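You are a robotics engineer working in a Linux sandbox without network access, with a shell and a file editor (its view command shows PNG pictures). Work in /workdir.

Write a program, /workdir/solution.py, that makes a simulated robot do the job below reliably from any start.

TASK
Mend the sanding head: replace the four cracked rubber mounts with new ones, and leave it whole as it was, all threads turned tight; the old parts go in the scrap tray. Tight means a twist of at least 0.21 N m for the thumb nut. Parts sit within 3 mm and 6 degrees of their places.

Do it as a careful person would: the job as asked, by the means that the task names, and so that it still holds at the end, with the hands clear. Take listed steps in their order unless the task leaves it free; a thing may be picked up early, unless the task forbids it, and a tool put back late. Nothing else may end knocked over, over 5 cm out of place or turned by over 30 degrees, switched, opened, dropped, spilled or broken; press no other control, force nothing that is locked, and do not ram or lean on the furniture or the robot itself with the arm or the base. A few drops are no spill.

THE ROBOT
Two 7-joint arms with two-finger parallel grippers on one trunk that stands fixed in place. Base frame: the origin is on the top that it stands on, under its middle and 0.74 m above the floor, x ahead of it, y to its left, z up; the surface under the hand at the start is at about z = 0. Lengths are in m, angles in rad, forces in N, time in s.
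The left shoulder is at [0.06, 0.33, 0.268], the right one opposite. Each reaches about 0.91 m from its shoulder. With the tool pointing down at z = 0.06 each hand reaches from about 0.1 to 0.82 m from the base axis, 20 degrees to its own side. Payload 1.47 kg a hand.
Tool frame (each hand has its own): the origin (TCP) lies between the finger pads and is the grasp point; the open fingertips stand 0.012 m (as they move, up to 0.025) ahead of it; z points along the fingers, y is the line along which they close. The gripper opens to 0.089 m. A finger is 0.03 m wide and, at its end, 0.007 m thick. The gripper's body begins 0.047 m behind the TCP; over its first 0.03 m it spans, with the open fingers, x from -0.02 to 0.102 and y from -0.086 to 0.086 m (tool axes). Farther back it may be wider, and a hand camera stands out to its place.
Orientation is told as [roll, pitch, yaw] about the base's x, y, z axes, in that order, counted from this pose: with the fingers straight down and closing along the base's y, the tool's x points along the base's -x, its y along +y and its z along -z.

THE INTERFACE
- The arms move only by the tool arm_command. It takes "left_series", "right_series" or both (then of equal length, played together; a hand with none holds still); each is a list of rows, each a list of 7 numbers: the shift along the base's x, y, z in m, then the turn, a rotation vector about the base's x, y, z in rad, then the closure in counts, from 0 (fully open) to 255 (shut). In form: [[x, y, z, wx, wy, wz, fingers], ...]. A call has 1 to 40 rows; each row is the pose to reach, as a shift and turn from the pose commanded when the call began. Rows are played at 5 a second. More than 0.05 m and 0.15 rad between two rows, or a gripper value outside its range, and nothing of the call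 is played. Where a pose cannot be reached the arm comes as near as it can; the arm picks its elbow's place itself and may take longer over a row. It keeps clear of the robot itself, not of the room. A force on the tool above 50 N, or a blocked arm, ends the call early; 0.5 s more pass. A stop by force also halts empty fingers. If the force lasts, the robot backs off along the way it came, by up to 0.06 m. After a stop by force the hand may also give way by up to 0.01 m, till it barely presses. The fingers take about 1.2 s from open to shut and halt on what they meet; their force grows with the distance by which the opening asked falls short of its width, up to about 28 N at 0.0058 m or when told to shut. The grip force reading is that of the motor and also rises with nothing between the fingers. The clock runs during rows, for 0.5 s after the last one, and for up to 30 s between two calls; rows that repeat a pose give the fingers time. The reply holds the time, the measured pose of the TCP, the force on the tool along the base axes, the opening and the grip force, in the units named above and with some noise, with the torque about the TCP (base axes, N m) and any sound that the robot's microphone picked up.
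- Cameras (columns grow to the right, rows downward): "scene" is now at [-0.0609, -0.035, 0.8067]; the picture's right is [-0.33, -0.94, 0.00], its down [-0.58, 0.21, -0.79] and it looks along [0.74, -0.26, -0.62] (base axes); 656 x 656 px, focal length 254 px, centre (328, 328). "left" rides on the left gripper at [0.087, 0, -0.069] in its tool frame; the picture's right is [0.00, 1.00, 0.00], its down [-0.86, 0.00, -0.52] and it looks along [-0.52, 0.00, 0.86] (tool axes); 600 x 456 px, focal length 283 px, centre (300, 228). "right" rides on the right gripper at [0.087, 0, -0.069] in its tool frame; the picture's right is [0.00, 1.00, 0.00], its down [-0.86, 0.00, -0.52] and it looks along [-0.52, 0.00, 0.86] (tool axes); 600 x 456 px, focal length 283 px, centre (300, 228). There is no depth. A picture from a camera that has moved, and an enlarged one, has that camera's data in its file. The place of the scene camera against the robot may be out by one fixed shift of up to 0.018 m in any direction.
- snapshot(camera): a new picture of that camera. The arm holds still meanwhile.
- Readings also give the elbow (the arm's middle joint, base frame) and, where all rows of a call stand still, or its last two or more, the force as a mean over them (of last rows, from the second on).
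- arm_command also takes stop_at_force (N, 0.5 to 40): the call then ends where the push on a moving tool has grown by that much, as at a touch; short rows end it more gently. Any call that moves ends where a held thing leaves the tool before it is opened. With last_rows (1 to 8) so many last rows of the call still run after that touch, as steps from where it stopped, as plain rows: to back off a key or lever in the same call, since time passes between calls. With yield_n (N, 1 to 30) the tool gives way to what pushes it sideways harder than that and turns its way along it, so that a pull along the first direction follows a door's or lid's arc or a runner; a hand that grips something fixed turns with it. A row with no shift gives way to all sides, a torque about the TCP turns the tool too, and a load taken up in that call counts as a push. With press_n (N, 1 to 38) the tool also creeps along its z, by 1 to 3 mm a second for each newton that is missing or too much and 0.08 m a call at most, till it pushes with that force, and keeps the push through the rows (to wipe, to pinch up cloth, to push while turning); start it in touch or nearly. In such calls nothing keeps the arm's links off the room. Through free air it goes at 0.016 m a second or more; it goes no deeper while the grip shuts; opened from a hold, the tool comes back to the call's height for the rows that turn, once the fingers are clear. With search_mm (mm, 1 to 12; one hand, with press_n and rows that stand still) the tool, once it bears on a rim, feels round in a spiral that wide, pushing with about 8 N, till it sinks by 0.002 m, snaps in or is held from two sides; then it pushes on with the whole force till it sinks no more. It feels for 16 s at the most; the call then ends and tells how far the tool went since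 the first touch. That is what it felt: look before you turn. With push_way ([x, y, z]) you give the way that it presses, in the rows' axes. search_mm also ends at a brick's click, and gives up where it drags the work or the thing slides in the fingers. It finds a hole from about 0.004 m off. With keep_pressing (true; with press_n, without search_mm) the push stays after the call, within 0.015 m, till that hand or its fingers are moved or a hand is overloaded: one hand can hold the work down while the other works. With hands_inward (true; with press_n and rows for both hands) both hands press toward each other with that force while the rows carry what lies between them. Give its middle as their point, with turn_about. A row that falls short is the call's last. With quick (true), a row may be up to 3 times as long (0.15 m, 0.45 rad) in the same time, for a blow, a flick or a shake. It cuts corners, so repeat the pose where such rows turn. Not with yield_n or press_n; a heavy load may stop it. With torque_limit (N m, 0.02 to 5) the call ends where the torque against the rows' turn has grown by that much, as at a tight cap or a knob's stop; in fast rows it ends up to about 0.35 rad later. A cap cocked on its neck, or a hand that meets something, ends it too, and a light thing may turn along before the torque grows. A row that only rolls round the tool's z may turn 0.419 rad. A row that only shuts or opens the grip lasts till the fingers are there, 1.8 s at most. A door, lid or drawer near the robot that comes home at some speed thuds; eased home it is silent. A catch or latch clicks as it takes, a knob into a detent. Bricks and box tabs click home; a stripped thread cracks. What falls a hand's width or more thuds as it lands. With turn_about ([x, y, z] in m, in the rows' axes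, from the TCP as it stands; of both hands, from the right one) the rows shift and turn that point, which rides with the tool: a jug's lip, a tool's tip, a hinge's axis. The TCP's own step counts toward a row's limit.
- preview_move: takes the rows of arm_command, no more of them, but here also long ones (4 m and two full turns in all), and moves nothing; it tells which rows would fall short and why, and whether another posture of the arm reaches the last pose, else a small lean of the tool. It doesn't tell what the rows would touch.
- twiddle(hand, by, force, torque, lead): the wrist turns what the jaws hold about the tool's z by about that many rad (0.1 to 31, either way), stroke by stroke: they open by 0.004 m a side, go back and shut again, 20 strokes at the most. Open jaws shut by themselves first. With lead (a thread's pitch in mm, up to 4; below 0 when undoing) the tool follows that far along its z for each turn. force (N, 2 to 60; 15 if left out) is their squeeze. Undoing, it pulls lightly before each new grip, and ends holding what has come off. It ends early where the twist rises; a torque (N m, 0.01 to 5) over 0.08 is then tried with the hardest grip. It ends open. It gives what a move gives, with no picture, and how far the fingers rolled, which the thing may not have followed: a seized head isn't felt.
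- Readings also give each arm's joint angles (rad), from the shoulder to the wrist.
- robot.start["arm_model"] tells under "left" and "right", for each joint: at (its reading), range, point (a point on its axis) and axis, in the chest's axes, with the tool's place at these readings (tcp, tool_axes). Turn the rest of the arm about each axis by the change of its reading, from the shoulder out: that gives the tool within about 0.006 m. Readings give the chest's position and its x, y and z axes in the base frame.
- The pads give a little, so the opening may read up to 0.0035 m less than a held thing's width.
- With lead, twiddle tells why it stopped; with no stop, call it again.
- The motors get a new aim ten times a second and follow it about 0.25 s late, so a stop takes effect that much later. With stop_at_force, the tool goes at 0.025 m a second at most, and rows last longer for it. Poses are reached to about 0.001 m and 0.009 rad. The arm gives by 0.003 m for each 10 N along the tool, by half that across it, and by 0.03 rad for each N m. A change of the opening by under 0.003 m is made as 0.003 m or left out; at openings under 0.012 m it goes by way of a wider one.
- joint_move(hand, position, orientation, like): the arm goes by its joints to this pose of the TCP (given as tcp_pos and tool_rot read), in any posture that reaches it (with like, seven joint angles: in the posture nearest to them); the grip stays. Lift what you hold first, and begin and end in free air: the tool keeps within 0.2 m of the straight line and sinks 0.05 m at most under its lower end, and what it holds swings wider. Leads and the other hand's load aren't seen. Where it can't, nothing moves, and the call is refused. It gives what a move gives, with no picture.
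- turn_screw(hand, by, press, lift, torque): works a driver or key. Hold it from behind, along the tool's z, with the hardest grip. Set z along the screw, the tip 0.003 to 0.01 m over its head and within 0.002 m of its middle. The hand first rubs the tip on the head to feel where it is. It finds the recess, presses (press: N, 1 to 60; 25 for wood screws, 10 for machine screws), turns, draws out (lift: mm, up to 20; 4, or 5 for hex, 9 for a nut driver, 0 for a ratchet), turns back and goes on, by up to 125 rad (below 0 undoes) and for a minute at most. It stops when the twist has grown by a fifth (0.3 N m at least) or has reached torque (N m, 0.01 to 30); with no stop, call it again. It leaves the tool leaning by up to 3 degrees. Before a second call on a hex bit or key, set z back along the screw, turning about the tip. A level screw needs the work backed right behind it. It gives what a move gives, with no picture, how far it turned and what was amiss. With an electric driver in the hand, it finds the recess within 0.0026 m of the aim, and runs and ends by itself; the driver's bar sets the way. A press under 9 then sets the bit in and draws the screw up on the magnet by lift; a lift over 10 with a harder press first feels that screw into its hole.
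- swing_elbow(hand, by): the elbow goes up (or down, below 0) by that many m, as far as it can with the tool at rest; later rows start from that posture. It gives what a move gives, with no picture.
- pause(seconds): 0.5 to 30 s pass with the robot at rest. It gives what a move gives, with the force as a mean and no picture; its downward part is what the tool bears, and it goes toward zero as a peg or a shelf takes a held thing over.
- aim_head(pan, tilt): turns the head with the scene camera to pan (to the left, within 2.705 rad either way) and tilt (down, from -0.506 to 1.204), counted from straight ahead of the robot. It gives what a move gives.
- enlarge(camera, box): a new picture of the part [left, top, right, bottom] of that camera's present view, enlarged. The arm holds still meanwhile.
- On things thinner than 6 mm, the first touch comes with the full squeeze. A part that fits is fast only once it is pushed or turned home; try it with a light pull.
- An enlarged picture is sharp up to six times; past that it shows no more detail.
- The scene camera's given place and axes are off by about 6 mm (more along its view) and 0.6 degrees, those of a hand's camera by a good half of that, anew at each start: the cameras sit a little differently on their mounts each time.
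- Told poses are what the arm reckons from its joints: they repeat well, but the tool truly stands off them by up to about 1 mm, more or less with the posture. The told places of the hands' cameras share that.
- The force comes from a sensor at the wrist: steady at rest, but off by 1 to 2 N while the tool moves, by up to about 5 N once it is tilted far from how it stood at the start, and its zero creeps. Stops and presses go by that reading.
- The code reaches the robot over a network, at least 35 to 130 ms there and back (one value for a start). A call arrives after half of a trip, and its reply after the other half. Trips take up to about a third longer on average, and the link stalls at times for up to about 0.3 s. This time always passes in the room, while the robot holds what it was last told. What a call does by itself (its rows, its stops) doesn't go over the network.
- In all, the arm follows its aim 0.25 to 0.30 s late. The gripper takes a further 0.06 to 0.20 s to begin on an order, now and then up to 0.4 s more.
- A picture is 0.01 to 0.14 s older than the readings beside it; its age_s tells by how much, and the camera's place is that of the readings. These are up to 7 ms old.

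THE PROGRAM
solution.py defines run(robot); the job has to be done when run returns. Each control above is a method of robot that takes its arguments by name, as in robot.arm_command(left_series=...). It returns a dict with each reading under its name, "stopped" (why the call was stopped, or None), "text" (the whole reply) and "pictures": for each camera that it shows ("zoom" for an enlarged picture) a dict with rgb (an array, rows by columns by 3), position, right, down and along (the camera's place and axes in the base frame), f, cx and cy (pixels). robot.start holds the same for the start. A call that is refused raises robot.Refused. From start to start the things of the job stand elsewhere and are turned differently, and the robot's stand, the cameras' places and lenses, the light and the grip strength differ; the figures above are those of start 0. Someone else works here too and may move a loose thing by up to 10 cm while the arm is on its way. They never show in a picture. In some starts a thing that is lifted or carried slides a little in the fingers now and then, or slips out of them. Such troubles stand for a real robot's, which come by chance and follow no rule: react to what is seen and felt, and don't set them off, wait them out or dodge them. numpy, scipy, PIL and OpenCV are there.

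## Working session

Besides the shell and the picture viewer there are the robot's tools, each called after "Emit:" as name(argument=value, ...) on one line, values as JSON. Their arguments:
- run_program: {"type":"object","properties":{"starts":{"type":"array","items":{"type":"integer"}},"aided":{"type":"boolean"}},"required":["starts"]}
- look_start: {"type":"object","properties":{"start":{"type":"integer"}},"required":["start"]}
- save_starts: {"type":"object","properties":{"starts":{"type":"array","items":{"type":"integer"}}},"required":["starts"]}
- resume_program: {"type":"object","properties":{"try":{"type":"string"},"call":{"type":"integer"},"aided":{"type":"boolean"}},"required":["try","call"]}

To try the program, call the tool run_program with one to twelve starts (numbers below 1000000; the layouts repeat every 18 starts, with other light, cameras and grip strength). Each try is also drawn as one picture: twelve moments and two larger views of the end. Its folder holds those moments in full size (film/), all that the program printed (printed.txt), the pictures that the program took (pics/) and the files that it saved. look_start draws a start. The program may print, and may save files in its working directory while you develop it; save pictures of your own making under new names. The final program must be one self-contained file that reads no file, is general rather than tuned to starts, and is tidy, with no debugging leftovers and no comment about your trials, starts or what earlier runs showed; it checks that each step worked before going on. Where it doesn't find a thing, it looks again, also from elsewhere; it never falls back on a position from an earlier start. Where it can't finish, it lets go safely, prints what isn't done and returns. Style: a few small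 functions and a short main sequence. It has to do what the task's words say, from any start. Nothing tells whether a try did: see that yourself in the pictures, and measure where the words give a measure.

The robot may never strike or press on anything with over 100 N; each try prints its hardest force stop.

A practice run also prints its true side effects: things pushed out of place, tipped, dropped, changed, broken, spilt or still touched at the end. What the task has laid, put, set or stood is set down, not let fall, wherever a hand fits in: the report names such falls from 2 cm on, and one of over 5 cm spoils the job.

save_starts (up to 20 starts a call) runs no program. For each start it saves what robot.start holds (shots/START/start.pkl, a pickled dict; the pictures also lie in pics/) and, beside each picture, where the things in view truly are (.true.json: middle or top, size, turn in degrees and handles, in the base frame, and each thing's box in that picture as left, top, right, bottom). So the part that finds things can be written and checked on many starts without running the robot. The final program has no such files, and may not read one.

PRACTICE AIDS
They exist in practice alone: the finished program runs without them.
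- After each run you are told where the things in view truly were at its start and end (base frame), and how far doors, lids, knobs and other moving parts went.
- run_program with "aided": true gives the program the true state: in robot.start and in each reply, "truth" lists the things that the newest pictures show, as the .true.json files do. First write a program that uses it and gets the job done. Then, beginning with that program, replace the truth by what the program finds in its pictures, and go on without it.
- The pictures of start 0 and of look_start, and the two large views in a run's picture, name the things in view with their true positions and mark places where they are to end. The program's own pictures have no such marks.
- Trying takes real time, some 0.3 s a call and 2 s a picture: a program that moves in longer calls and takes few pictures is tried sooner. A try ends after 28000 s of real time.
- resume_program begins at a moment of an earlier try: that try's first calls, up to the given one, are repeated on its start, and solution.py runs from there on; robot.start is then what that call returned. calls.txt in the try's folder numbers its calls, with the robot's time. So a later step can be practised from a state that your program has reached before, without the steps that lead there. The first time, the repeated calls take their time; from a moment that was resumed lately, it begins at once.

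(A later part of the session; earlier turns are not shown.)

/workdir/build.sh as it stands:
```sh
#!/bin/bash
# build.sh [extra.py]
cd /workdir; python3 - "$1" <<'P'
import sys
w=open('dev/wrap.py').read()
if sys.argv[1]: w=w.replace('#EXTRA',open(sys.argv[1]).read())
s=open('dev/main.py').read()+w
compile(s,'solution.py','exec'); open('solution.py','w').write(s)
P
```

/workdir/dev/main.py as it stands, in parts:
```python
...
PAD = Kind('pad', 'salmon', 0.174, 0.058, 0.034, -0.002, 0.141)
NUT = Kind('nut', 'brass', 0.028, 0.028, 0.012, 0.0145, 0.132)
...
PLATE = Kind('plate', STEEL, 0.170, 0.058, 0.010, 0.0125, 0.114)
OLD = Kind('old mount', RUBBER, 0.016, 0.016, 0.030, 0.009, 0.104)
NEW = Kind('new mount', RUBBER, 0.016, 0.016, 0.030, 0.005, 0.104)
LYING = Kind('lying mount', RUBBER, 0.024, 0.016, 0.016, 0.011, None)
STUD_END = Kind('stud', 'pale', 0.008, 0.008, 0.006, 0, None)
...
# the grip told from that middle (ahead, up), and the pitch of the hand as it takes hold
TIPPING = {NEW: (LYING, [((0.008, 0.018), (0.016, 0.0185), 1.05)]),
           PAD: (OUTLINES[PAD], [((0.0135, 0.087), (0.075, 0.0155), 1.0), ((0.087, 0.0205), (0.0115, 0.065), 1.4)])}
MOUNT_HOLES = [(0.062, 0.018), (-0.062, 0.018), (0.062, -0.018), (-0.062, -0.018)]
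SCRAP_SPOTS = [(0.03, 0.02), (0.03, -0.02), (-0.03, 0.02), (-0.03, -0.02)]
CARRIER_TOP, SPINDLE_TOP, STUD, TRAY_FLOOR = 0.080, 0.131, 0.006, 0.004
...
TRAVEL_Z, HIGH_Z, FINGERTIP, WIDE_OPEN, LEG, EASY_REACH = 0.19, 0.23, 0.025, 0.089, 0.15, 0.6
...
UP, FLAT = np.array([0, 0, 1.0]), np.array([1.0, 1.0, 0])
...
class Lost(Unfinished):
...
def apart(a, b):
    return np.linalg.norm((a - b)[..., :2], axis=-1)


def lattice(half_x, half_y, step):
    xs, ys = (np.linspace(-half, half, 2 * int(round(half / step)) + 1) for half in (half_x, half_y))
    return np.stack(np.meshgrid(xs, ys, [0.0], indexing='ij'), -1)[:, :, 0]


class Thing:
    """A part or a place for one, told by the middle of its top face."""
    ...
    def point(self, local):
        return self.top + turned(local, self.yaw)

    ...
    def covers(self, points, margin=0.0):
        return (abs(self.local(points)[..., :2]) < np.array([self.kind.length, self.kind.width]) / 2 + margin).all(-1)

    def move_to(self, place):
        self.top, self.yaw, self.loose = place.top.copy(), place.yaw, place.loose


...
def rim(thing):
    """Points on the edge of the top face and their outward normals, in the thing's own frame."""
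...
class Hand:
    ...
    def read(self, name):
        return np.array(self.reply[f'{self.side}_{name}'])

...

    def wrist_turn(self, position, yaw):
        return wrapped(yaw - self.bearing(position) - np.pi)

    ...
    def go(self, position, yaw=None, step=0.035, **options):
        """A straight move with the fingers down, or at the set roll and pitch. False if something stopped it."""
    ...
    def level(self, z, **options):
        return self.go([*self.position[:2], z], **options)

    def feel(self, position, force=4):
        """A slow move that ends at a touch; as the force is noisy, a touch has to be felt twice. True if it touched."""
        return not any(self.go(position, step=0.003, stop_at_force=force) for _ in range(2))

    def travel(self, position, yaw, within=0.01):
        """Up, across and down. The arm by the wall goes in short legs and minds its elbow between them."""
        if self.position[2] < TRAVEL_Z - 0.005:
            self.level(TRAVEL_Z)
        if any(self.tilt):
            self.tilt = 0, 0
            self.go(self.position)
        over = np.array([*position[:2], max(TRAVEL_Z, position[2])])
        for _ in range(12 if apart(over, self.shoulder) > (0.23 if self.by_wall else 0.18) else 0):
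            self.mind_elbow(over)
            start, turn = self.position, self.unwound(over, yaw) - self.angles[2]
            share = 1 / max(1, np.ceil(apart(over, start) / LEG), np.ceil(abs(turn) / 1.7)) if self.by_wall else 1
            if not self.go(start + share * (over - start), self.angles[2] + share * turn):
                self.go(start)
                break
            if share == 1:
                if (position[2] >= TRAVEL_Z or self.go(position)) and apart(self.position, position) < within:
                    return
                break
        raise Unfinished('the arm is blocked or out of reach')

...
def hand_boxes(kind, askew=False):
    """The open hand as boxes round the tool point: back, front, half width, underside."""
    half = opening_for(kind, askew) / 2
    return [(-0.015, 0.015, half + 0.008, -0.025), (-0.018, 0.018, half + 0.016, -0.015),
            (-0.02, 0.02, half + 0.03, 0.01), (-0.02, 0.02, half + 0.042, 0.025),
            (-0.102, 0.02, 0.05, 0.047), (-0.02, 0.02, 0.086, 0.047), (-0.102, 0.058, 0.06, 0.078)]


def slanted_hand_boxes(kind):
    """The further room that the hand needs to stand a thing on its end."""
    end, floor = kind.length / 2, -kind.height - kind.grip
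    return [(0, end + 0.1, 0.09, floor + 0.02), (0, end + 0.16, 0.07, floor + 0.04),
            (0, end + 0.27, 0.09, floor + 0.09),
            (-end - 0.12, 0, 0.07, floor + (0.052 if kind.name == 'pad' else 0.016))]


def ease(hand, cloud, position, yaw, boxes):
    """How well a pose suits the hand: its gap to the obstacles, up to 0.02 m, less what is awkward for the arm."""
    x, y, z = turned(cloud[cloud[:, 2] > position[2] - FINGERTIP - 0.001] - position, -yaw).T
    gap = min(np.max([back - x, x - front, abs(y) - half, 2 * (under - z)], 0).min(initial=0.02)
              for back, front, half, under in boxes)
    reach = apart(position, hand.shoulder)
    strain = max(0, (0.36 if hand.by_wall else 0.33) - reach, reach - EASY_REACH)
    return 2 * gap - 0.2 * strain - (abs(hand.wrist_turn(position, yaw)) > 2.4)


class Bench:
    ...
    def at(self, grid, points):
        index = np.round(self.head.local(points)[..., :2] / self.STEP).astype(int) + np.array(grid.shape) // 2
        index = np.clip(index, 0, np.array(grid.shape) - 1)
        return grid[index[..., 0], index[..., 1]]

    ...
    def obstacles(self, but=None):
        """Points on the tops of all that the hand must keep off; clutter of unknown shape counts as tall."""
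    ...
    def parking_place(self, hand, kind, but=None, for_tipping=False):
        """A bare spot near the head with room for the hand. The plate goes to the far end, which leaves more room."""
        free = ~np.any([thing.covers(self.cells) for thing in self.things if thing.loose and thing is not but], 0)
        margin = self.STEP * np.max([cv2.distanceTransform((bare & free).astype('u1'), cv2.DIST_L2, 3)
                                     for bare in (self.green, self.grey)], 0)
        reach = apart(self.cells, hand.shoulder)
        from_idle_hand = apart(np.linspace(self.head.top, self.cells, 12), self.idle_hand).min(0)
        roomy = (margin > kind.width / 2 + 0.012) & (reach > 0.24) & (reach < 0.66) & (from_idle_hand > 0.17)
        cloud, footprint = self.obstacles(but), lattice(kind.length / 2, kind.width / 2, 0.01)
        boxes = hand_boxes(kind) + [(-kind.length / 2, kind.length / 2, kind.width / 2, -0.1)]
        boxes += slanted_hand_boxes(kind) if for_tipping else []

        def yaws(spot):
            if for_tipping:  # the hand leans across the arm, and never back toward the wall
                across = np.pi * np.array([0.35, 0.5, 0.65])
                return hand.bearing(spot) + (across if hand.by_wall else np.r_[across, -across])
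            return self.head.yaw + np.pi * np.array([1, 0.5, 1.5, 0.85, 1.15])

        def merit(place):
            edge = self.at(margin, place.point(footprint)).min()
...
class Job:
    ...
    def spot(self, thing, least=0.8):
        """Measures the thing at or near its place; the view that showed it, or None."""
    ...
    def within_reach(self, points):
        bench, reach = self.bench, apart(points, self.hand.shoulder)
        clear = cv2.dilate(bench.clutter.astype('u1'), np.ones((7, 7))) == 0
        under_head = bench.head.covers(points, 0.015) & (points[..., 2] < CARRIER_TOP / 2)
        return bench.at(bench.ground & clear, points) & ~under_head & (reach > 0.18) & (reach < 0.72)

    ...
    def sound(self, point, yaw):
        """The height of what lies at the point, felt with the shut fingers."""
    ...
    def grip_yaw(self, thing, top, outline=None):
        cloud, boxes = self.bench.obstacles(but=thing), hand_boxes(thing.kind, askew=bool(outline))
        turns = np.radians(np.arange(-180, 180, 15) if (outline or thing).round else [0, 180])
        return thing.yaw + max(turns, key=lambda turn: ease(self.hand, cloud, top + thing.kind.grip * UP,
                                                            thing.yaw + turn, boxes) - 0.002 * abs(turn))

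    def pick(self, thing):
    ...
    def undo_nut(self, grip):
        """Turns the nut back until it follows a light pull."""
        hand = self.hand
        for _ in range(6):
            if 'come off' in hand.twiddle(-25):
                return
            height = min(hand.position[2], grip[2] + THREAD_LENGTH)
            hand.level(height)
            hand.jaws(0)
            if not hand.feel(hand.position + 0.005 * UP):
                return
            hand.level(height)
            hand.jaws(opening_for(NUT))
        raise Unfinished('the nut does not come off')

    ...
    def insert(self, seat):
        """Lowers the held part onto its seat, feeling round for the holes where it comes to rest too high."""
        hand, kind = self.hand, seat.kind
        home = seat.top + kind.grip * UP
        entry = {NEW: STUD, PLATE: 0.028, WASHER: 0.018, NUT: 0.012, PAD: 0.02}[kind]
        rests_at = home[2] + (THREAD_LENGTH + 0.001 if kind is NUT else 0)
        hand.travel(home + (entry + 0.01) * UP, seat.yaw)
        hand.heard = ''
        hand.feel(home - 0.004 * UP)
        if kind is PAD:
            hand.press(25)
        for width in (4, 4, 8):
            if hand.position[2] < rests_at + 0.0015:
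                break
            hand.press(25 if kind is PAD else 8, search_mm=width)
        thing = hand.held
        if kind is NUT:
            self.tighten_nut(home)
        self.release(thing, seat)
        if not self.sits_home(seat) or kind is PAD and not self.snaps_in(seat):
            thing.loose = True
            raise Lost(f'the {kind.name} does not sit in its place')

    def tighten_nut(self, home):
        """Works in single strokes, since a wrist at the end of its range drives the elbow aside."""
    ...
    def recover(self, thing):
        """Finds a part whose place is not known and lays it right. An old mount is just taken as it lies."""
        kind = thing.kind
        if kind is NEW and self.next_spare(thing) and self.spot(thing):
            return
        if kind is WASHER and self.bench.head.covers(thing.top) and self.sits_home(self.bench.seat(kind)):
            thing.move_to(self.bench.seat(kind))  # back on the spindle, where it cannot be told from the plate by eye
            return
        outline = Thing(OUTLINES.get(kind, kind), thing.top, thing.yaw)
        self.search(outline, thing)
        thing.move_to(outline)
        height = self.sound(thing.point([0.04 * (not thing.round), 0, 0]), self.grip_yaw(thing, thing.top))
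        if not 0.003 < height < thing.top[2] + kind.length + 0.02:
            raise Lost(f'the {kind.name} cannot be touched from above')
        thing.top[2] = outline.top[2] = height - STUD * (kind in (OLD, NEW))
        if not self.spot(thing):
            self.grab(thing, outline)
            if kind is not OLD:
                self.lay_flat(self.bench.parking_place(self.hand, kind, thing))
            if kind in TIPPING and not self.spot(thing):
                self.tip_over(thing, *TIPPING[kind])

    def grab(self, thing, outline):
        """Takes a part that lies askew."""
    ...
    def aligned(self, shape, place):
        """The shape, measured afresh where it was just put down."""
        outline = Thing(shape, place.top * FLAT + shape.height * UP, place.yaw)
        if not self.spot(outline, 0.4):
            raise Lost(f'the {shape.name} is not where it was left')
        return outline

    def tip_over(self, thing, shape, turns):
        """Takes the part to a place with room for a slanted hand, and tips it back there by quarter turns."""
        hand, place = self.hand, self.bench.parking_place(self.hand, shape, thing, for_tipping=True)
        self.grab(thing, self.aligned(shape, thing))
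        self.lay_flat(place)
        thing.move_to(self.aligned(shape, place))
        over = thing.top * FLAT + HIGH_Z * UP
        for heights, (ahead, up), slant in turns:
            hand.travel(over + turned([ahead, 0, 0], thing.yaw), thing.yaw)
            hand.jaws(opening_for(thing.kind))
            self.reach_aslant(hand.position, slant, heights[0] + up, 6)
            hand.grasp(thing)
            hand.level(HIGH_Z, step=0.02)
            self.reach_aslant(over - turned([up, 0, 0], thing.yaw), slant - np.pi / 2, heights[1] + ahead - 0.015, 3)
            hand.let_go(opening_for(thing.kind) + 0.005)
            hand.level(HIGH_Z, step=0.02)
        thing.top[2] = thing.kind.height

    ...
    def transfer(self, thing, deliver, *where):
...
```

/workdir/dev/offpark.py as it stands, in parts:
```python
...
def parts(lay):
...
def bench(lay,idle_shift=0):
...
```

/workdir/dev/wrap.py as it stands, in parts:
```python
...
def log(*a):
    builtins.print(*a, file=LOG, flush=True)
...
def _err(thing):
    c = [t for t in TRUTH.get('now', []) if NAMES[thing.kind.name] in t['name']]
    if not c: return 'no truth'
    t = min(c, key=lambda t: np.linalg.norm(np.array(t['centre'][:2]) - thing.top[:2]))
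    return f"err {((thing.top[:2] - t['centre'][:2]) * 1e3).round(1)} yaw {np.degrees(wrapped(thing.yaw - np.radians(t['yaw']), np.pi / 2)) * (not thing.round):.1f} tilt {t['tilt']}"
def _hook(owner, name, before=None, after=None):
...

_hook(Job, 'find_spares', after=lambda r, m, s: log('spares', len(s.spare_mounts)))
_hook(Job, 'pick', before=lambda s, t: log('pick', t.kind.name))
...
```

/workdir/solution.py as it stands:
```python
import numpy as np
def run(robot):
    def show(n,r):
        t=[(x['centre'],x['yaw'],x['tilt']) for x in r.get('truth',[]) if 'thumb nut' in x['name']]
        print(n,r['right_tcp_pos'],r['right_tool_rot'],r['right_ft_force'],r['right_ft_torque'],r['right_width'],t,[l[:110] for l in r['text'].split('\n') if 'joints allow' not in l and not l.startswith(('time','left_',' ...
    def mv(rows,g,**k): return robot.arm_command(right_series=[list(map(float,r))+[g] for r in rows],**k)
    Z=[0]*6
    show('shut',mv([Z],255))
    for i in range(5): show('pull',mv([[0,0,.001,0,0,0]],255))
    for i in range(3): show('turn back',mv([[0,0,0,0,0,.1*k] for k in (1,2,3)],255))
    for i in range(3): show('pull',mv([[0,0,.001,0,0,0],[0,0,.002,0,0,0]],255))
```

```bash
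cd /workdir; cp dev/main.py dev/main_v10.py; python3 - <<'P'
s=open('dev/main.py').read()
def rep(a,b):
    global s
    assert s.count(a)==1,(a,s.count(a)); s=s.replace(a,b)
rep('''            if not hand.feel(hand.position + 0.005 * UP):
                return
''','''            hand.level(height + 0.003, step=0.001)
            if hand.read('tcp_pos')[2] > height + 0.002:
                return
''')
rep('''TIPPING = {NEW: (LYING, [((0.008, 0.018), (0.016, 0.0185), 1.05)]),
''','''TIPPING = {NEW: (LYING, [((0.008, 0.018), (0.016, 0.0185), 1.05)]),
           NUT: (NUT, [((0.006, 0.014), (0.013, 0.0195), 1.05), ((0.014, 0.006), (0.015, 0.013), 1.05)]),
''')
rep('''    def wrist_turn(self, position, yaw):''','''    def reaches(self, points):
        return (apart(points, self.shoulder) > (0.23 if self.by_wall else 0.18)) & (apart(points, self.shoulder) < 0.69)

    def wrist_turn(self, position, yaw):''')
rep("range(12 if apart(over, self.shoulder) > (0.23 if self.by_wall else 0.18) else 0)","range(12 if self.reaches(over) else 0)")
rep("    return 2 * gap - 0.2 * strain - (abs(hand.wrist_turn(position, yaw)) > 2.4)\n","    return 2 * gap - 0.2 * strain - (abs(hand.wrist_turn(position, yaw)) > 2.4 or not hand.reaches(position))\n")
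rep('''def slanted_hand_boxes(kind):''','''def laden_hand_boxes(kind):
    return hand_boxes(kind) + [(-kind.length / 2, kind.length / 2, kind.width / 2, -0.1)]


def slanted_hand_boxes(kind):''')
rep('''        boxes = hand_boxes(kind) + [(-kind.length / 2, kind.length / 2, kind.width / 2, -0.1)]
        boxes += slanted_hand_boxes(kind) if for_tipping else []
''','''        boxes = laden_hand_boxes(kind) + (slanted_hand_boxes(kind) if for_tipping else [])
''')
rep("& (reach > 0.18) & (reach < 0.72)","& (reach > 0.14) & (reach < 0.76)")
rep('''        thing = hand.held
        if kind is NUT:
            self.tighten_nut(home)
''','''        thing = hand.held
        if kind is NUT and hand.position[2] < home[2] + 0.003:
            hand.level(TRAVEL_Z, step=0.005)
            self.tip_over(thing)
            raise Lost('the nut was upside down and slid past the thread')
        if kind is NUT:
            self.tighten_nut(home)
''')
rep('''        height = self.sound(thing.point([0.04 * (not thing.round), 0, 0]), self.grip_yaw(thing, thing.top))
''','''        height = self.sound(*self.touch_pose(thing))
''')
rep('''        thing.top[2] = outline.top[2] = height - STUD * (kind in (OLD, NEW))
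        if not self.spot(thing):
''','''        thing.top[2] = height - STUD * (kind in (OLD, NEW))
        if kind in (PAD, PLATE) and abs(height - kind.height) < 0.01:
            self.slide_clear(thing)
        outline.move_to(thing)
        if not self.spot(thing):
''')
rep('''            if kind in TIPPING and not self.spot(thing):
                self.tip_over(thing, *TIPPING[kind])
''','''            if kind in (NEW, PAD) and not self.spot(thing):
                self.grab(thing, self.aligned(TIPPING[kind][0], thing))
                self.tip_over(thing)

    def touch_pose(self, thing):
        """The point on top of a thing, and the yaw, with the most room for the shut hand."""
        cloud, boxes = self.bench.obstacles(but=thing), hand_boxes(STUD_END)
        poses = [(thing.point([along, 0, 0]), thing.yaw + turn) for turn in np.radians(np.arange(0, 360, 30))
                 for along in ([0] if thing.round else [0.04, -0.04, 0.065, -0.065])]
        return max(poses, key=lambda pose: ease(self.hand, cloud, pose[0] + FINGERTIP * UP, pose[1], boxes)
                   - apart(pose[0], thing.top) / 2)

    def slide_clear(self, thing):
        """With the fingertips resting on a long part, slides it out to where the open hand fits round it."""
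        def room(shift):
            return max(ease(hand, cloud, thing.top + shift + kind.grip * UP, thing.yaw + turn, laden_hand_boxes(kind))
                       for turn in (0, np.pi))
        hand, kind, cloud = self.hand, thing.kind, self.bench.obstacles(but=thing)
        outline = thing.point(rim(thing)[0])
        shifts = [shift for shift in lattice(0.08, 0.08, 0.02).reshape(-1, 3)
                  if self.bench.at(self.bench.ground, outline + shift).all() and hand.reaches(hand.position + shift)]
        shift = max(shifts, key=lambda shift: room(shift) - 0.15 * apart(shift, 0), default=0 * UP)
        if room(0 * UP) < min(0, room(shift)):
            hand.go(hand.position + shift, step=0.004, press_n=10, trust=1)
            thing.top += shift
''')
rep('''    def tip_over(self, thing, shape, turns):
        """Takes the part to a place with room for a slanted hand, and tips it back there by quarter turns."""
        hand, place = self.hand, self.bench.parking_place(self.hand, shape, thing, for_tipping=True)
        self.grab(thing, self.aligned(shape, thing))
''','''    def tip_over(self, thing):
        """Takes the held part to a place with room for a slanted hand, and tips it over there by quarter turns."""
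        shape, turns = TIPPING[thing.kind]
        hand, place = self.hand, self.bench.parking_place(self.hand, shape, thing, for_tipping=True)
''')
open('dev/main.py','w').write(s)
w=open('dev/wrap.py').read()
w=w.replace("_hook(Job, 'find_spares'","_hook(Job, 'slide_clear', before=lambda s, t: t.top.copy(), after=lambda r, m, s, t: log('SLID', t.kind.name, (t.top - m)[:2], _err(t), 'r %.2f' % apart(m, s.hand.shoulder)))\n_hook(Job, 'find_spares'")
open('dev/wrap.py','w').write(w)
P
cat > dev/x_awk.py <<'P'
# practice only: lays the pad and the plate at the worst free spot within 10 cm of their places, and turns the nut over
def worst(s, thing):
    b, kind, cloud = s.bench, thing.kind, s.bench.obstacles(but=thing)
    low = cloud[cloud[:, 2] > 0.003]; edge = rim(thing)[0]; out = []
    for shift in lattice(0.1, 0.1, 0.01).reshape(-1, 3):
        t = Thing(kind, thing.top + shift, thing.yaw)
        if not 0.045 < apart(shift, 0) < 0.1 or t.covers(low, 0.012).any() or not b.at(b.ground, t.point(edge)).all(): continue
        out.append((max(ease(s.hand, cloud, t.top + kind.grip * UP, t.yaw + a, laden_hand_boxes(kind)) for a in (0, np.pi)), *shift))
    out.sort(); log('STAGED', kind.name, 'bad share %.2f' % np.mean([o[0] < 0 for o in out] or [0]), 'worst', np.array(out[:1]))
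    return np.array(out[0][1:]) if out else None
def scrap_old_mounts(s):
    for kind in (PLATE, PAD):
        thing = s.parts[kind]; shift = worst(s, thing)
        if shift is None: continue
        s.spot(thing); s.sound(*s.touch_pose(thing)); s.hand.go(s.hand.position + shift, step=0.004, press_n=10, trust=1)
        log('STAGED slid', _err(Thing(kind, thing.top + shift, thing.yaw)), s.hand.read('ft_force')); s.hand.level(TRAVEL_Z); thing.lost = True
        s.transfer(thing, s.set_down, Thing(kind, thing.top, thing.yaw))
def fit_new_mounts(s):
    nut = s.parts[NUT]; s.pick(nut); s.tip_over(nut); nut.lost = True
Job.scrap_old_mounts, Job.fit_new_mounts = scrap_old_mounts, fit_new_mounts
P
./build.sh dev/x_awk.py; awk 'length>120' dev/main.py
```

```text
(no output)
```

Emit:
run_program(starts=[2024,2013,2020,2005], aided=true)

```text
start 2024: the program ran to its end; ended at 1149 s after 530 calls; force stops 0; side effects: none; picture: runs/054_start2024/film.png
truly, at the start (base frame, m): new rubber mount middle [0.378, -0.437, 0.028], turned -36.0 degrees; new rubber mount middle [0.404, -0.401, 0.028], turned -36.0 degrees; new rubber mount middle [0.431, -0.364, 0.028], turned -36.0 degrees; new rubber mount middle [0.457, -0.328, 0.028], turned -36.0 degrees; pad plate middle [0.541, -0.449, 0.109], turned -45.0 degrees; sanding pad middle [0.541, -0.449, 0.124], turned -45.0 degrees; cracked rubber mount middle [0.484, -0.418, 0.092], turned -45.0 degrees; cracked rubber mount middle [0.51, -0.392, 0.092], turned -45.0 degrees; cracked rubber mount middle [0.572, -0.506, 0.092], turned -45.0 degrees; scrap tray top [0.46, -0.563, 0.004], turned -124.0 degrees; leaflet middle [0.699, -0.292, 0.133], turned -48.0 degrees; spares block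 middle [0.401, -0.371, 0.008], turned -36.0 degrees; scrap tray middle [0.46, -0.563, 0.015], turned -124.0 degrees
truly, at the end (base frame, m): new rubber mount middle [0.378, -0.437, 0.028], turned -36.0 degrees; new rubber mount middle [0.404, -0.401, 0.028], turned -36.0 degrees; new rubber mount middle [0.431, -0.364, 0.028], turned -36.0 degrees; new rubber mount middle [0.457, -0.328, 0.028], turned -36.0 degrees; pad plate middle [0.54, -0.449, 0.109], turned 135.0 degrees; thumb nut middle [0.308, -0.071, 0.006], turned -43.0 degrees; sanding pad middle [0.336, -0.217, 0.017], turned 45.0 degrees; cracked rubber mount middle [0.51, -0.392, 0.092], turned -45.0 degrees; scrap tray top [0.46, -0.563, 0.004], turned -124.0 degrees; spares block middle [0.401, -0.371, 0.008], turned -36.0 degrees; leaflet middle [0.699, -0.292, 0.133], turned -48.0 degrees
Stopped: the arm is blocked or out of reach. Not done: put together, check and withdraw

start 2013: the program ran to its end; ended at 617 s after 275 calls; force stops 0; side effects: none; picture: runs/054_start2013/film.png
truly, at the start (base frame, m): new rubber mount middle [0.541, 0.259, 0.028], turned 67.0 degrees; new rubber mount middle [0.5, 0.276, 0.028], turned 67.0 degrees; new rubber mount middle [0.458, 0.294, 0.028], turned 67.0 degrees; new rubber mount middle [0.417, 0.311, 0.028], turned 67.0 degrees; pad plate middle [0.484, 0.435, 0.109], turned 45.0 degrees; sanding pad middle [0.484, 0.435, 0.124], turned 45.0 degrees; cracked rubber mount middle [0.453, 0.378, 0.092], turned 45.0 degrees; scrap tray top [0.667, 0.485, 0.004], turned -42.0 degrees; leaflet middle [0.369, 0.593, 0.133], turned 41.0 degrees; spares block middle [0.471, 0.266, 0.008], turned 67.0 degrees
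truly, at the end (base frame, m): new rubber mount middle [0.541, 0.259, 0.028], turned 67.0 degrees; new rubber mount middle [0.5, 0.276, 0.028], turned 67.0 degrees; new rubber mount middle [0.458, 0.294, 0.028], turned 67.0 degrees; pad plate middle [0.357, 0.146, 0.005], turned -44.0 degrees; thick washer middle [0.559, 0.347, 0.003], turned -45.0 degrees; thumb nut middle [0.623, 0.367, 0.006], turned 114.0 degrees; sanding pad middle [0.271, 0.039, 0.017], turned -44.0 degrees; cracked rubber mount middle [0.453, 0.378, 0.092], turned 45.0 degrees; cracked rubber mount middle [0.428, 0.404, 0.092], turned 45.0 degrees; cracked rubber mount middle [0.541, 0.466, 0.092], turned 45.0 degrees; cracked rubber mount middle [0.515, 0.491, 0.092], turned 45.0 degrees; scrap tray top [0.667, 0.485, 0.004], turned -42.0 degrees; scrap tray middle [0.667, 0.485, 0.015], turned -42.0 degrees; spares block middle [0.471, 0.266, 0.008], turned 67.0 degrees; walnut panel middle [0.718, 0.661, 0.047], turned 45.0 degrees; leaflet middle [0.369, 0.593, 0.133], turned 41.0 degrees
Stopped: there is no room to put the nut down. Not done: fit new mounts, put together, check and withdraw

start 2020: the program ran to its end; ended at 1230 s after 510 calls; force stops 1, the hardest at 50 N; side effects: none; picture: runs/054_start2020/film.png
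truly, at the start (base frame, m): new rubber mount middle [0.274, -0.42, 0.028], turned -47.0 degrees; new rubber mount middle [0.307, -0.389, 0.028], turned -47.0 degrees; new rubber mount middle [0.339, -0.359, 0.028], turned -47.0 degrees; new rubber mount middle [0.372, -0.328, 0.028], turned -47.0 degrees; pad plate middle [0.506, -0.414, 0.109], turned -45.0 degrees; sanding pad middle [0.506, -0.414, 0.124], turned -45.0 degrees; cracked rubber mount middle [0.449, -0.383, 0.092], turned -45.0 degrees; scrap tray top [0.61, -0.56, 0.004], turned -40.0 degrees; leaflet middle [0.757, -0.207, 0.133], turned -49.0 degrees; spares block middle [0.309, -0.359, 0.008], turned -47.0 degrees; scrap tray middle [0.61, -0.56, 0.015], turned -40.0 degrees
truly, at the end (base frame, m): new rubber mount middle [0.274, -0.42, 0.028], turned -47.0 degrees; new rubber mount middle [0.307, -0.389, 0.028], turned -47.0 degrees; new rubber mount middle [0.339, -0.359, 0.028], turned -47.0 degrees; new rubber mount middle [0.372, -0.328, 0.028], turned -47.0 degrees; pad plate middle [0.507, -0.414, 0.109], turned -45.0 degrees; sanding pad middle [0.507, -0.414, 0.124], turned -45.0 degrees; cracked rubber mount middle [0.449, -0.383, 0.092], turned -45.0 degrees; cracked rubber mount middle [0.537, -0.47, 0.092], turned -45.0 degrees; scrap tray top [0.61, -0.56, 0.004], turned -40.0 degrees; scrap tray middle [0.61, -0.56, 0.015], turned -40.0 degrees; walnut panel middle [0.696, -0.682, 0.047], turned -45.0 degrees; walnut panel middle [0.732, -0.647, 0.047], turned -45.0 degrees; cross bar middle [0.659, -0.734, 0.015], turned -45.0 degrees; cross bar middle [0.622, -0.771, 0.015], turned -45.0 degrees; walnut panel middle [0.767, -0.612, 0.047], turned -45.0 degrees; leaflet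 middle [0.757, -0.207, 0.133], turned -49.0 degrees

start 2005: the program ran to its end; ended at 1395 s after 605 calls; force stops 0; side effects: none; picture: runs/054_start2005/film.png
truly, at the start (base frame, m): new rubber mount middle [0.492, 0.23, 0.028], turned 48.0 degrees; new rubber mount middle [0.458, 0.26, 0.028], turned 48.0 degrees; new rubber mount middle [0.425, 0.29, 0.028], turned 48.0 degrees; new rubber mount middle [0.391, 0.32, 0.028], turned 48.0 degrees; pad plate middle [0.484, 0.435, 0.109], turned 45.0 degrees; sanding pad middle [0.484, 0.435, 0.124], turned 45.0 degrees; cracked rubber mount middle [0.453, 0.378, 0.092], turned 45.0 degrees; cracked rubber mount middle [0.428, 0.404, 0.092], turned 45.0 degrees; scrap tray top [0.554, 0.579, 0.004], turned -98.0 degrees; spares block middle [0.428, 0.261, 0.008], turned 48.0 degrees; leaflet middle [0.273, 0.698, 0.133], turned 40.0 degrees
truly, at the end (base frame, m): new rubber mount middle [0.492, 0.23, 0.028], turned 48.0 degrees; new rubber mount middle [0.458, 0.26, 0.028], turned 48.0 degrees; new rubber mount middle [0.425, 0.29, 0.028], turned 48.0 degrees; new rubber mount middle [0.391, 0.32, 0.028], turned 48.0 degrees; pad plate middle [0.485, 0.435, 0.109], turned 45.0 degrees; sanding pad middle [0.485, 0.435, 0.124], turned 45.0 degrees; cracked rubber mount middle [0.453, 0.378, 0.092], turned 45.0 degrees; cracked rubber mount middle [0.541, 0.466, 0.092], turned 45.0 degrees; scrap tray top [0.554, 0.579, 0.004], turned -98.0 degrees; walnut panel middle [0.753, 0.626, 0.047], turned 45.0 degrees; scrap tray middle [0.554, 0.579, 0.015], turned -98.0 degrees; walnut panel middle [0.718, 0.661, 0.047], turned 45.0 degrees; cross bar middle [0.805,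 0.588, 0.015], turned 45.0 degrees; cross bar middle [0.841, 0.552, 0.015], turned 45.0 degrees; walnut panel middle [0.682, 0.697, 0.047], turned 45.0 degrees; panel rack middle [0.7, 0.679, 0.012], turned 45.0 degrees
```

```bash
cd /workdir; python3 ev.py 054 32 | grep -v "SEARCH\|^ *[0-9]* LAY\|tipped" | cut -c1-150
```

```text
== 054_start2005 END calls 605 real 1225 t=1394.8 searches 1 homes 4 err mean 1.0
    61 spot block score 0.87 share 0.84 err [-0.  -0.9] yaw 0.1 tilt 0 moved 14.7
    146 STAGED plate bad share 0.19 worst [[-0.9823  0.09    0.04    0.    ]]
    159 STAGED slid err [-0.8 -0.1] yaw 0.0 tilt 0 [-4.  -1.2 10.3]
    172 spot plate score 0.80 share 0.75 err [-0.6  1.2] yaw 0.1 tilt 0 moved 51.3
    172 FOUND plate [0.7444 0.4412 0.01  ] err [-0.6  1.2] yaw 0.1 tilt 0
    181 SLID plate [-0.08  0.  ] err [-6.6  3.2] yaw 4.1 tilt 0 r 0.69
    185 spot plate score 0.89 share 0.39 err [ 0.6 -0.3] yaw -0.3 tilt 0 moved 6.9
    189 spot plate score 0.85 share 0.43 err [-0.4  1.3] yaw -0.4 tilt 0 moved 1.9
    204 STAGED pad bad share 0.68 worst [[-1.0391 -0.09   -0.04    0.    ]]
    221 STAGED slid err [-85.5 -41.2] yaw -0.4 tilt 13 [3.4 3.1 7.4]
    233 spot pad score 0.88 share 0.61 err [-1.7  2.3] yaw 0.1 tilt 15 moved 4.7
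    233 FOUND pad [0.3293 0.5083 0.034 ] err [-1.7  2.3] yaw 0.1 tilt 15
    242 SLID pad [0. 0.] err [-3.7  3.3] yaw -0.9 tilt 9 r 0.32
    248 spot pad score 0.88 share 0.62 err [-1.2  2.5] yaw 0.1 tilt 15 moved 0.5
    252 spot pad score 0.94 share 0.64 err [-1.1  2.3] yaw 0.1 tilt 15 moved 0.2
    280 TIP nut [0.5691 0.2719 0.012 ]
    301 spot nut score 0.90 share 1.00 err [ 0.3 -0.6] yaw 0.0 tilt 0 moved 15.1
    395 FOUND nut [0.311  0.0668 0.012 ] no truth
    427 TIP nut [0.314  0.0658 0.0113]
    446 spot nut score 0.88 share 1.00 err [ 0.5 -0.6] yaw -0.0 tilt 180 moved 15.4
    474 RAISE Lost the nut was upside down and slid past the thread in insert
    485 FOUND nut [0.3225 0.0552 0.012 ] err [0.5 0.2] yaw 0.0 tilt 0
    582 release pad dz -3.7
== 054_start2013 END calls 275 real 580 t=616.7 searches 0 homes 0 err mean 2.4
    44 spot tray score 0.95 share 1.00 err [-0.2  3.2] yaw 0.3 tilt 0 moved 14.7
    49 spot block score 0.78 share 1.00 err [1.2 2.4] yaw 0.1 tilt 0 moved 11.1
    139 STAGED plate bad share 0.25 worst [[-0.025 -0.09   0.03   0.   ]]
    152 STAGED slid err [-1.7  1.5] yaw 1.4 tilt 0 [ 3.3 -1.6  8.5]
    161 FOUND plate [0.2685 0.1773 0.01  ] err [1.5 0.3] yaw 0.3 tilt 0
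    170 SLID plate [ 0.08 -0.02] err [5.5 4.3] yaw -5.7 tilt 0 r 0.26
    174 spot plate score 0.90 share 0.94 err [1.8 0.4] yaw 0.1 tilt 0 moved 5.4
    193 STAGED pad bad share 0.02 worst [[-0.0107  0.01    0.05    0.    ]]
    208 STAGED slid err [ 4.2 43. ] yaw 0.2 tilt 30 [ 2.1 -1.9  5.4]
    217 spot pad score 0.72 share 0.42 err [2.1 2.9] yaw 0.2 tilt 15 moved 2.5
    217 FOUND pad [0.2771 0.0459 0.034 ] err [2.1 2.9] yaw 0.2 tilt 15
    225 SLID pad [0. 0.] err [2.1 2.9] yaw 0.2 tilt 14 r 0.36
    230 spot pad score 0.94 share 0.64 err [2.5 2.6] yaw 0.2 tilt 15 moved 0.5
    234 spot pad score 0.94 share 0.61 err [2.3 2.6] yaw 0.2 tilt 15 moved 0.1
    259 spot nut score 0.83 share 1.00 err [0.1 3. ] yaw 0.0 tilt 0 moved 0.7
    266 TIP nut [0.6221 0.37   0.012 ]
    266 RAISE Unfinished there is no room to put the nut down in parking_place
    266 PRINT Stopped: there is no room to put the nut down. Not done: fit new mounts, put together, check and withdraw
== 054_start2020 END calls 510 real 1070 t=1230.0 searches 0 homes 4 err mean 0.9
    35 spot block score 0.75 share 0.51 err [ 0.8 -0.3] yaw -0.1 tilt 0 moved 3.9
    110 STAGED plate bad share 0.95 worst [[-1.0591  0.08   -0.01    0.    ]]
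    123 [set_down plate] w=0.0 right hand out of reach, approached as far as the arm can: row 18 (row 18: the arm is stretched; short by 0.00
    123 STAGED slid err [17.8  0.2] yaw -5.5 tilt 0 [-3.   0.5  9.4]
    124 [set_down plate] w=0.0 right hand out of reach, approached as far as the arm can: row 2 (row 2: the arm is stretched; short by 0.031 
    125 [set_down plate] w=0.0 right hand out of reach, approached as far as the arm can: row 2 (row 2: the arm is stretched; short by 0.035 
    127 [set_down plate] w=0.0888 right hand out of reach, approached as far as the arm can: row 1 (row 1: the arm is stretched; short by 0.019 
    134 FOUND plate [ 0.7431 -0.4239  0.01  ] err [-0.9  0.1] yaw -0.3 tilt 0
    143 SLID plate [-0.06  0.  ] err [-6.9  1.1] yaw -0.3 tilt 0 r 0.69
    166 STAGED pad bad share 0.06 worst [[-0.0317  0.01    0.05    0.    ]]
    177 STAGED slid err [-25.3 118.4] yaw 2.9 tilt 15 [-1.5 -5.4  9.4]
    189 spot pad score 0.97 share 0.65 err [1.9 1.7] yaw 0.2 tilt 15 moved 12.4
    189 FOUND pad [ 0.4439 -0.5863  0.034 ] err [1.9 1.7] yaw 0.2 tilt 15
    196 SLID pad [0. 0.] err [1.9 2.7] yaw 0.2 tilt 14 r 0.46
    229 TIP nut [ 0.3432 -0.1589  0.012 ]
    246 spot nut score 0.88 share 1.00 err [0.1 0.4] yaw 0.0 tilt 0 moved 13.7
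    327 FOUND nut [ 0.3561 -0.1655  0.012 ] no truth
    353 TIP nut [ 0.3564 -0.1653  0.0112]
    359 [insert nut] w=0.0272 stopped in row 4 (right hand): the force on the tool passed its limit at 50 N (the readings are from after the
    370 spot nut score 0.87 share 1.00 err [0.9 0.4] yaw -0.0 tilt 180 moved 14.4
    397 RAISE Lost the nut was upside down and slid past the thread in insert
    407 FOUND nut [ 0.3551 -0.1648  0.012 ] err [0.1 0.2] yaw 0.0 tilt 0
    481 spot pad score 0.88 share 0.66 err [1.7 2.7] yaw -0.4 tilt 15 moved 3.8
== 054_start2024 END calls 530 real 1022 t=1149.3 searches 0 homes 2 err mean 0.9
    107 [set_down plate] w=0.042 stopped in row 7 (right hand): the held thing left the tool; the commanded pose is now the measured one
    107 RAISE Lost the plate is not in the fingers in set_down
    116 FOUND plate [ 0.6025 -0.6499  0.01  ] err [0.5 1.1] yaw 0.4 tilt 0
    123 SLID plate [0. 0.] err [0.5 1.1] yaw 0.4 tilt 0 r 0.63
    146 STAGED plate bad share 0.84 worst [[-1.057  0.08   0.02   0.   ]]
    158 STAGED slid err [0.4 4. ] yaw -1.5 tilt 0 [-5.2  1.  10.4]
    167 FOUND plate [ 0.6825 -0.6318  0.01  ] err [0.5 0.2] yaw 0.1 tilt 0
    175 SLID plate [-0.08  0.  ] err [-8.5  4.2] yaw 1.1 tilt 0 r 0.69
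    179 spot plate score 0.85 share 0.91 err [0.4 1.2] yaw 0.7 tilt 0 moved 7.1
    197 STAGED pad bad share 0.24 worst [[-0.0284  0.07   -0.01    0.    ]]
    210 STAGED slid err [42.  11.7] yaw -11.2 tilt 59 [-0.8  0.1 -0.1]
    219 NOSPOT pad score 0.60 share 0.02 err [-0.3  3.2] yaw 2.5 tilt 15 moved 5.0
    239 spot pad score 0.64 share 0.15 err [-1.5  1.8] yaw 3.4 tilt 15 moved 4.0
    239 FOUND pad [ 0.3455 -0.2262  0.034 ] err [-1.5  1.8] yaw 3.4 tilt 15
    247 SLID pad [0. 0.] err [ 4.5 -2.2] yaw 9.4 tilt 1 r 0.30
    252 spot pad score 0.91 share 0.94 err [-0.1 -0. ] yaw -0.2 tilt 0 moved 5.0
    281 TIP nut [ 0.2599 -0.0996  0.012 ]
    298 spot nut score 0.85 share 1.00 err [-0.   0.9] yaw -0.0 tilt 0 moved 12.6
    381 FOUND nut [ 0.2354 -0.0561  0.012 ] err [0.4 0.9] yaw 0.0 tilt 180
    407 TIP nut [ 0.2357 -0.056   0.0114]
    424 spot nut score 0.86 share 1.00 no truth moved 14.7
    451 RAISE Lost the nut was upside down and slid past the thread in insert
```

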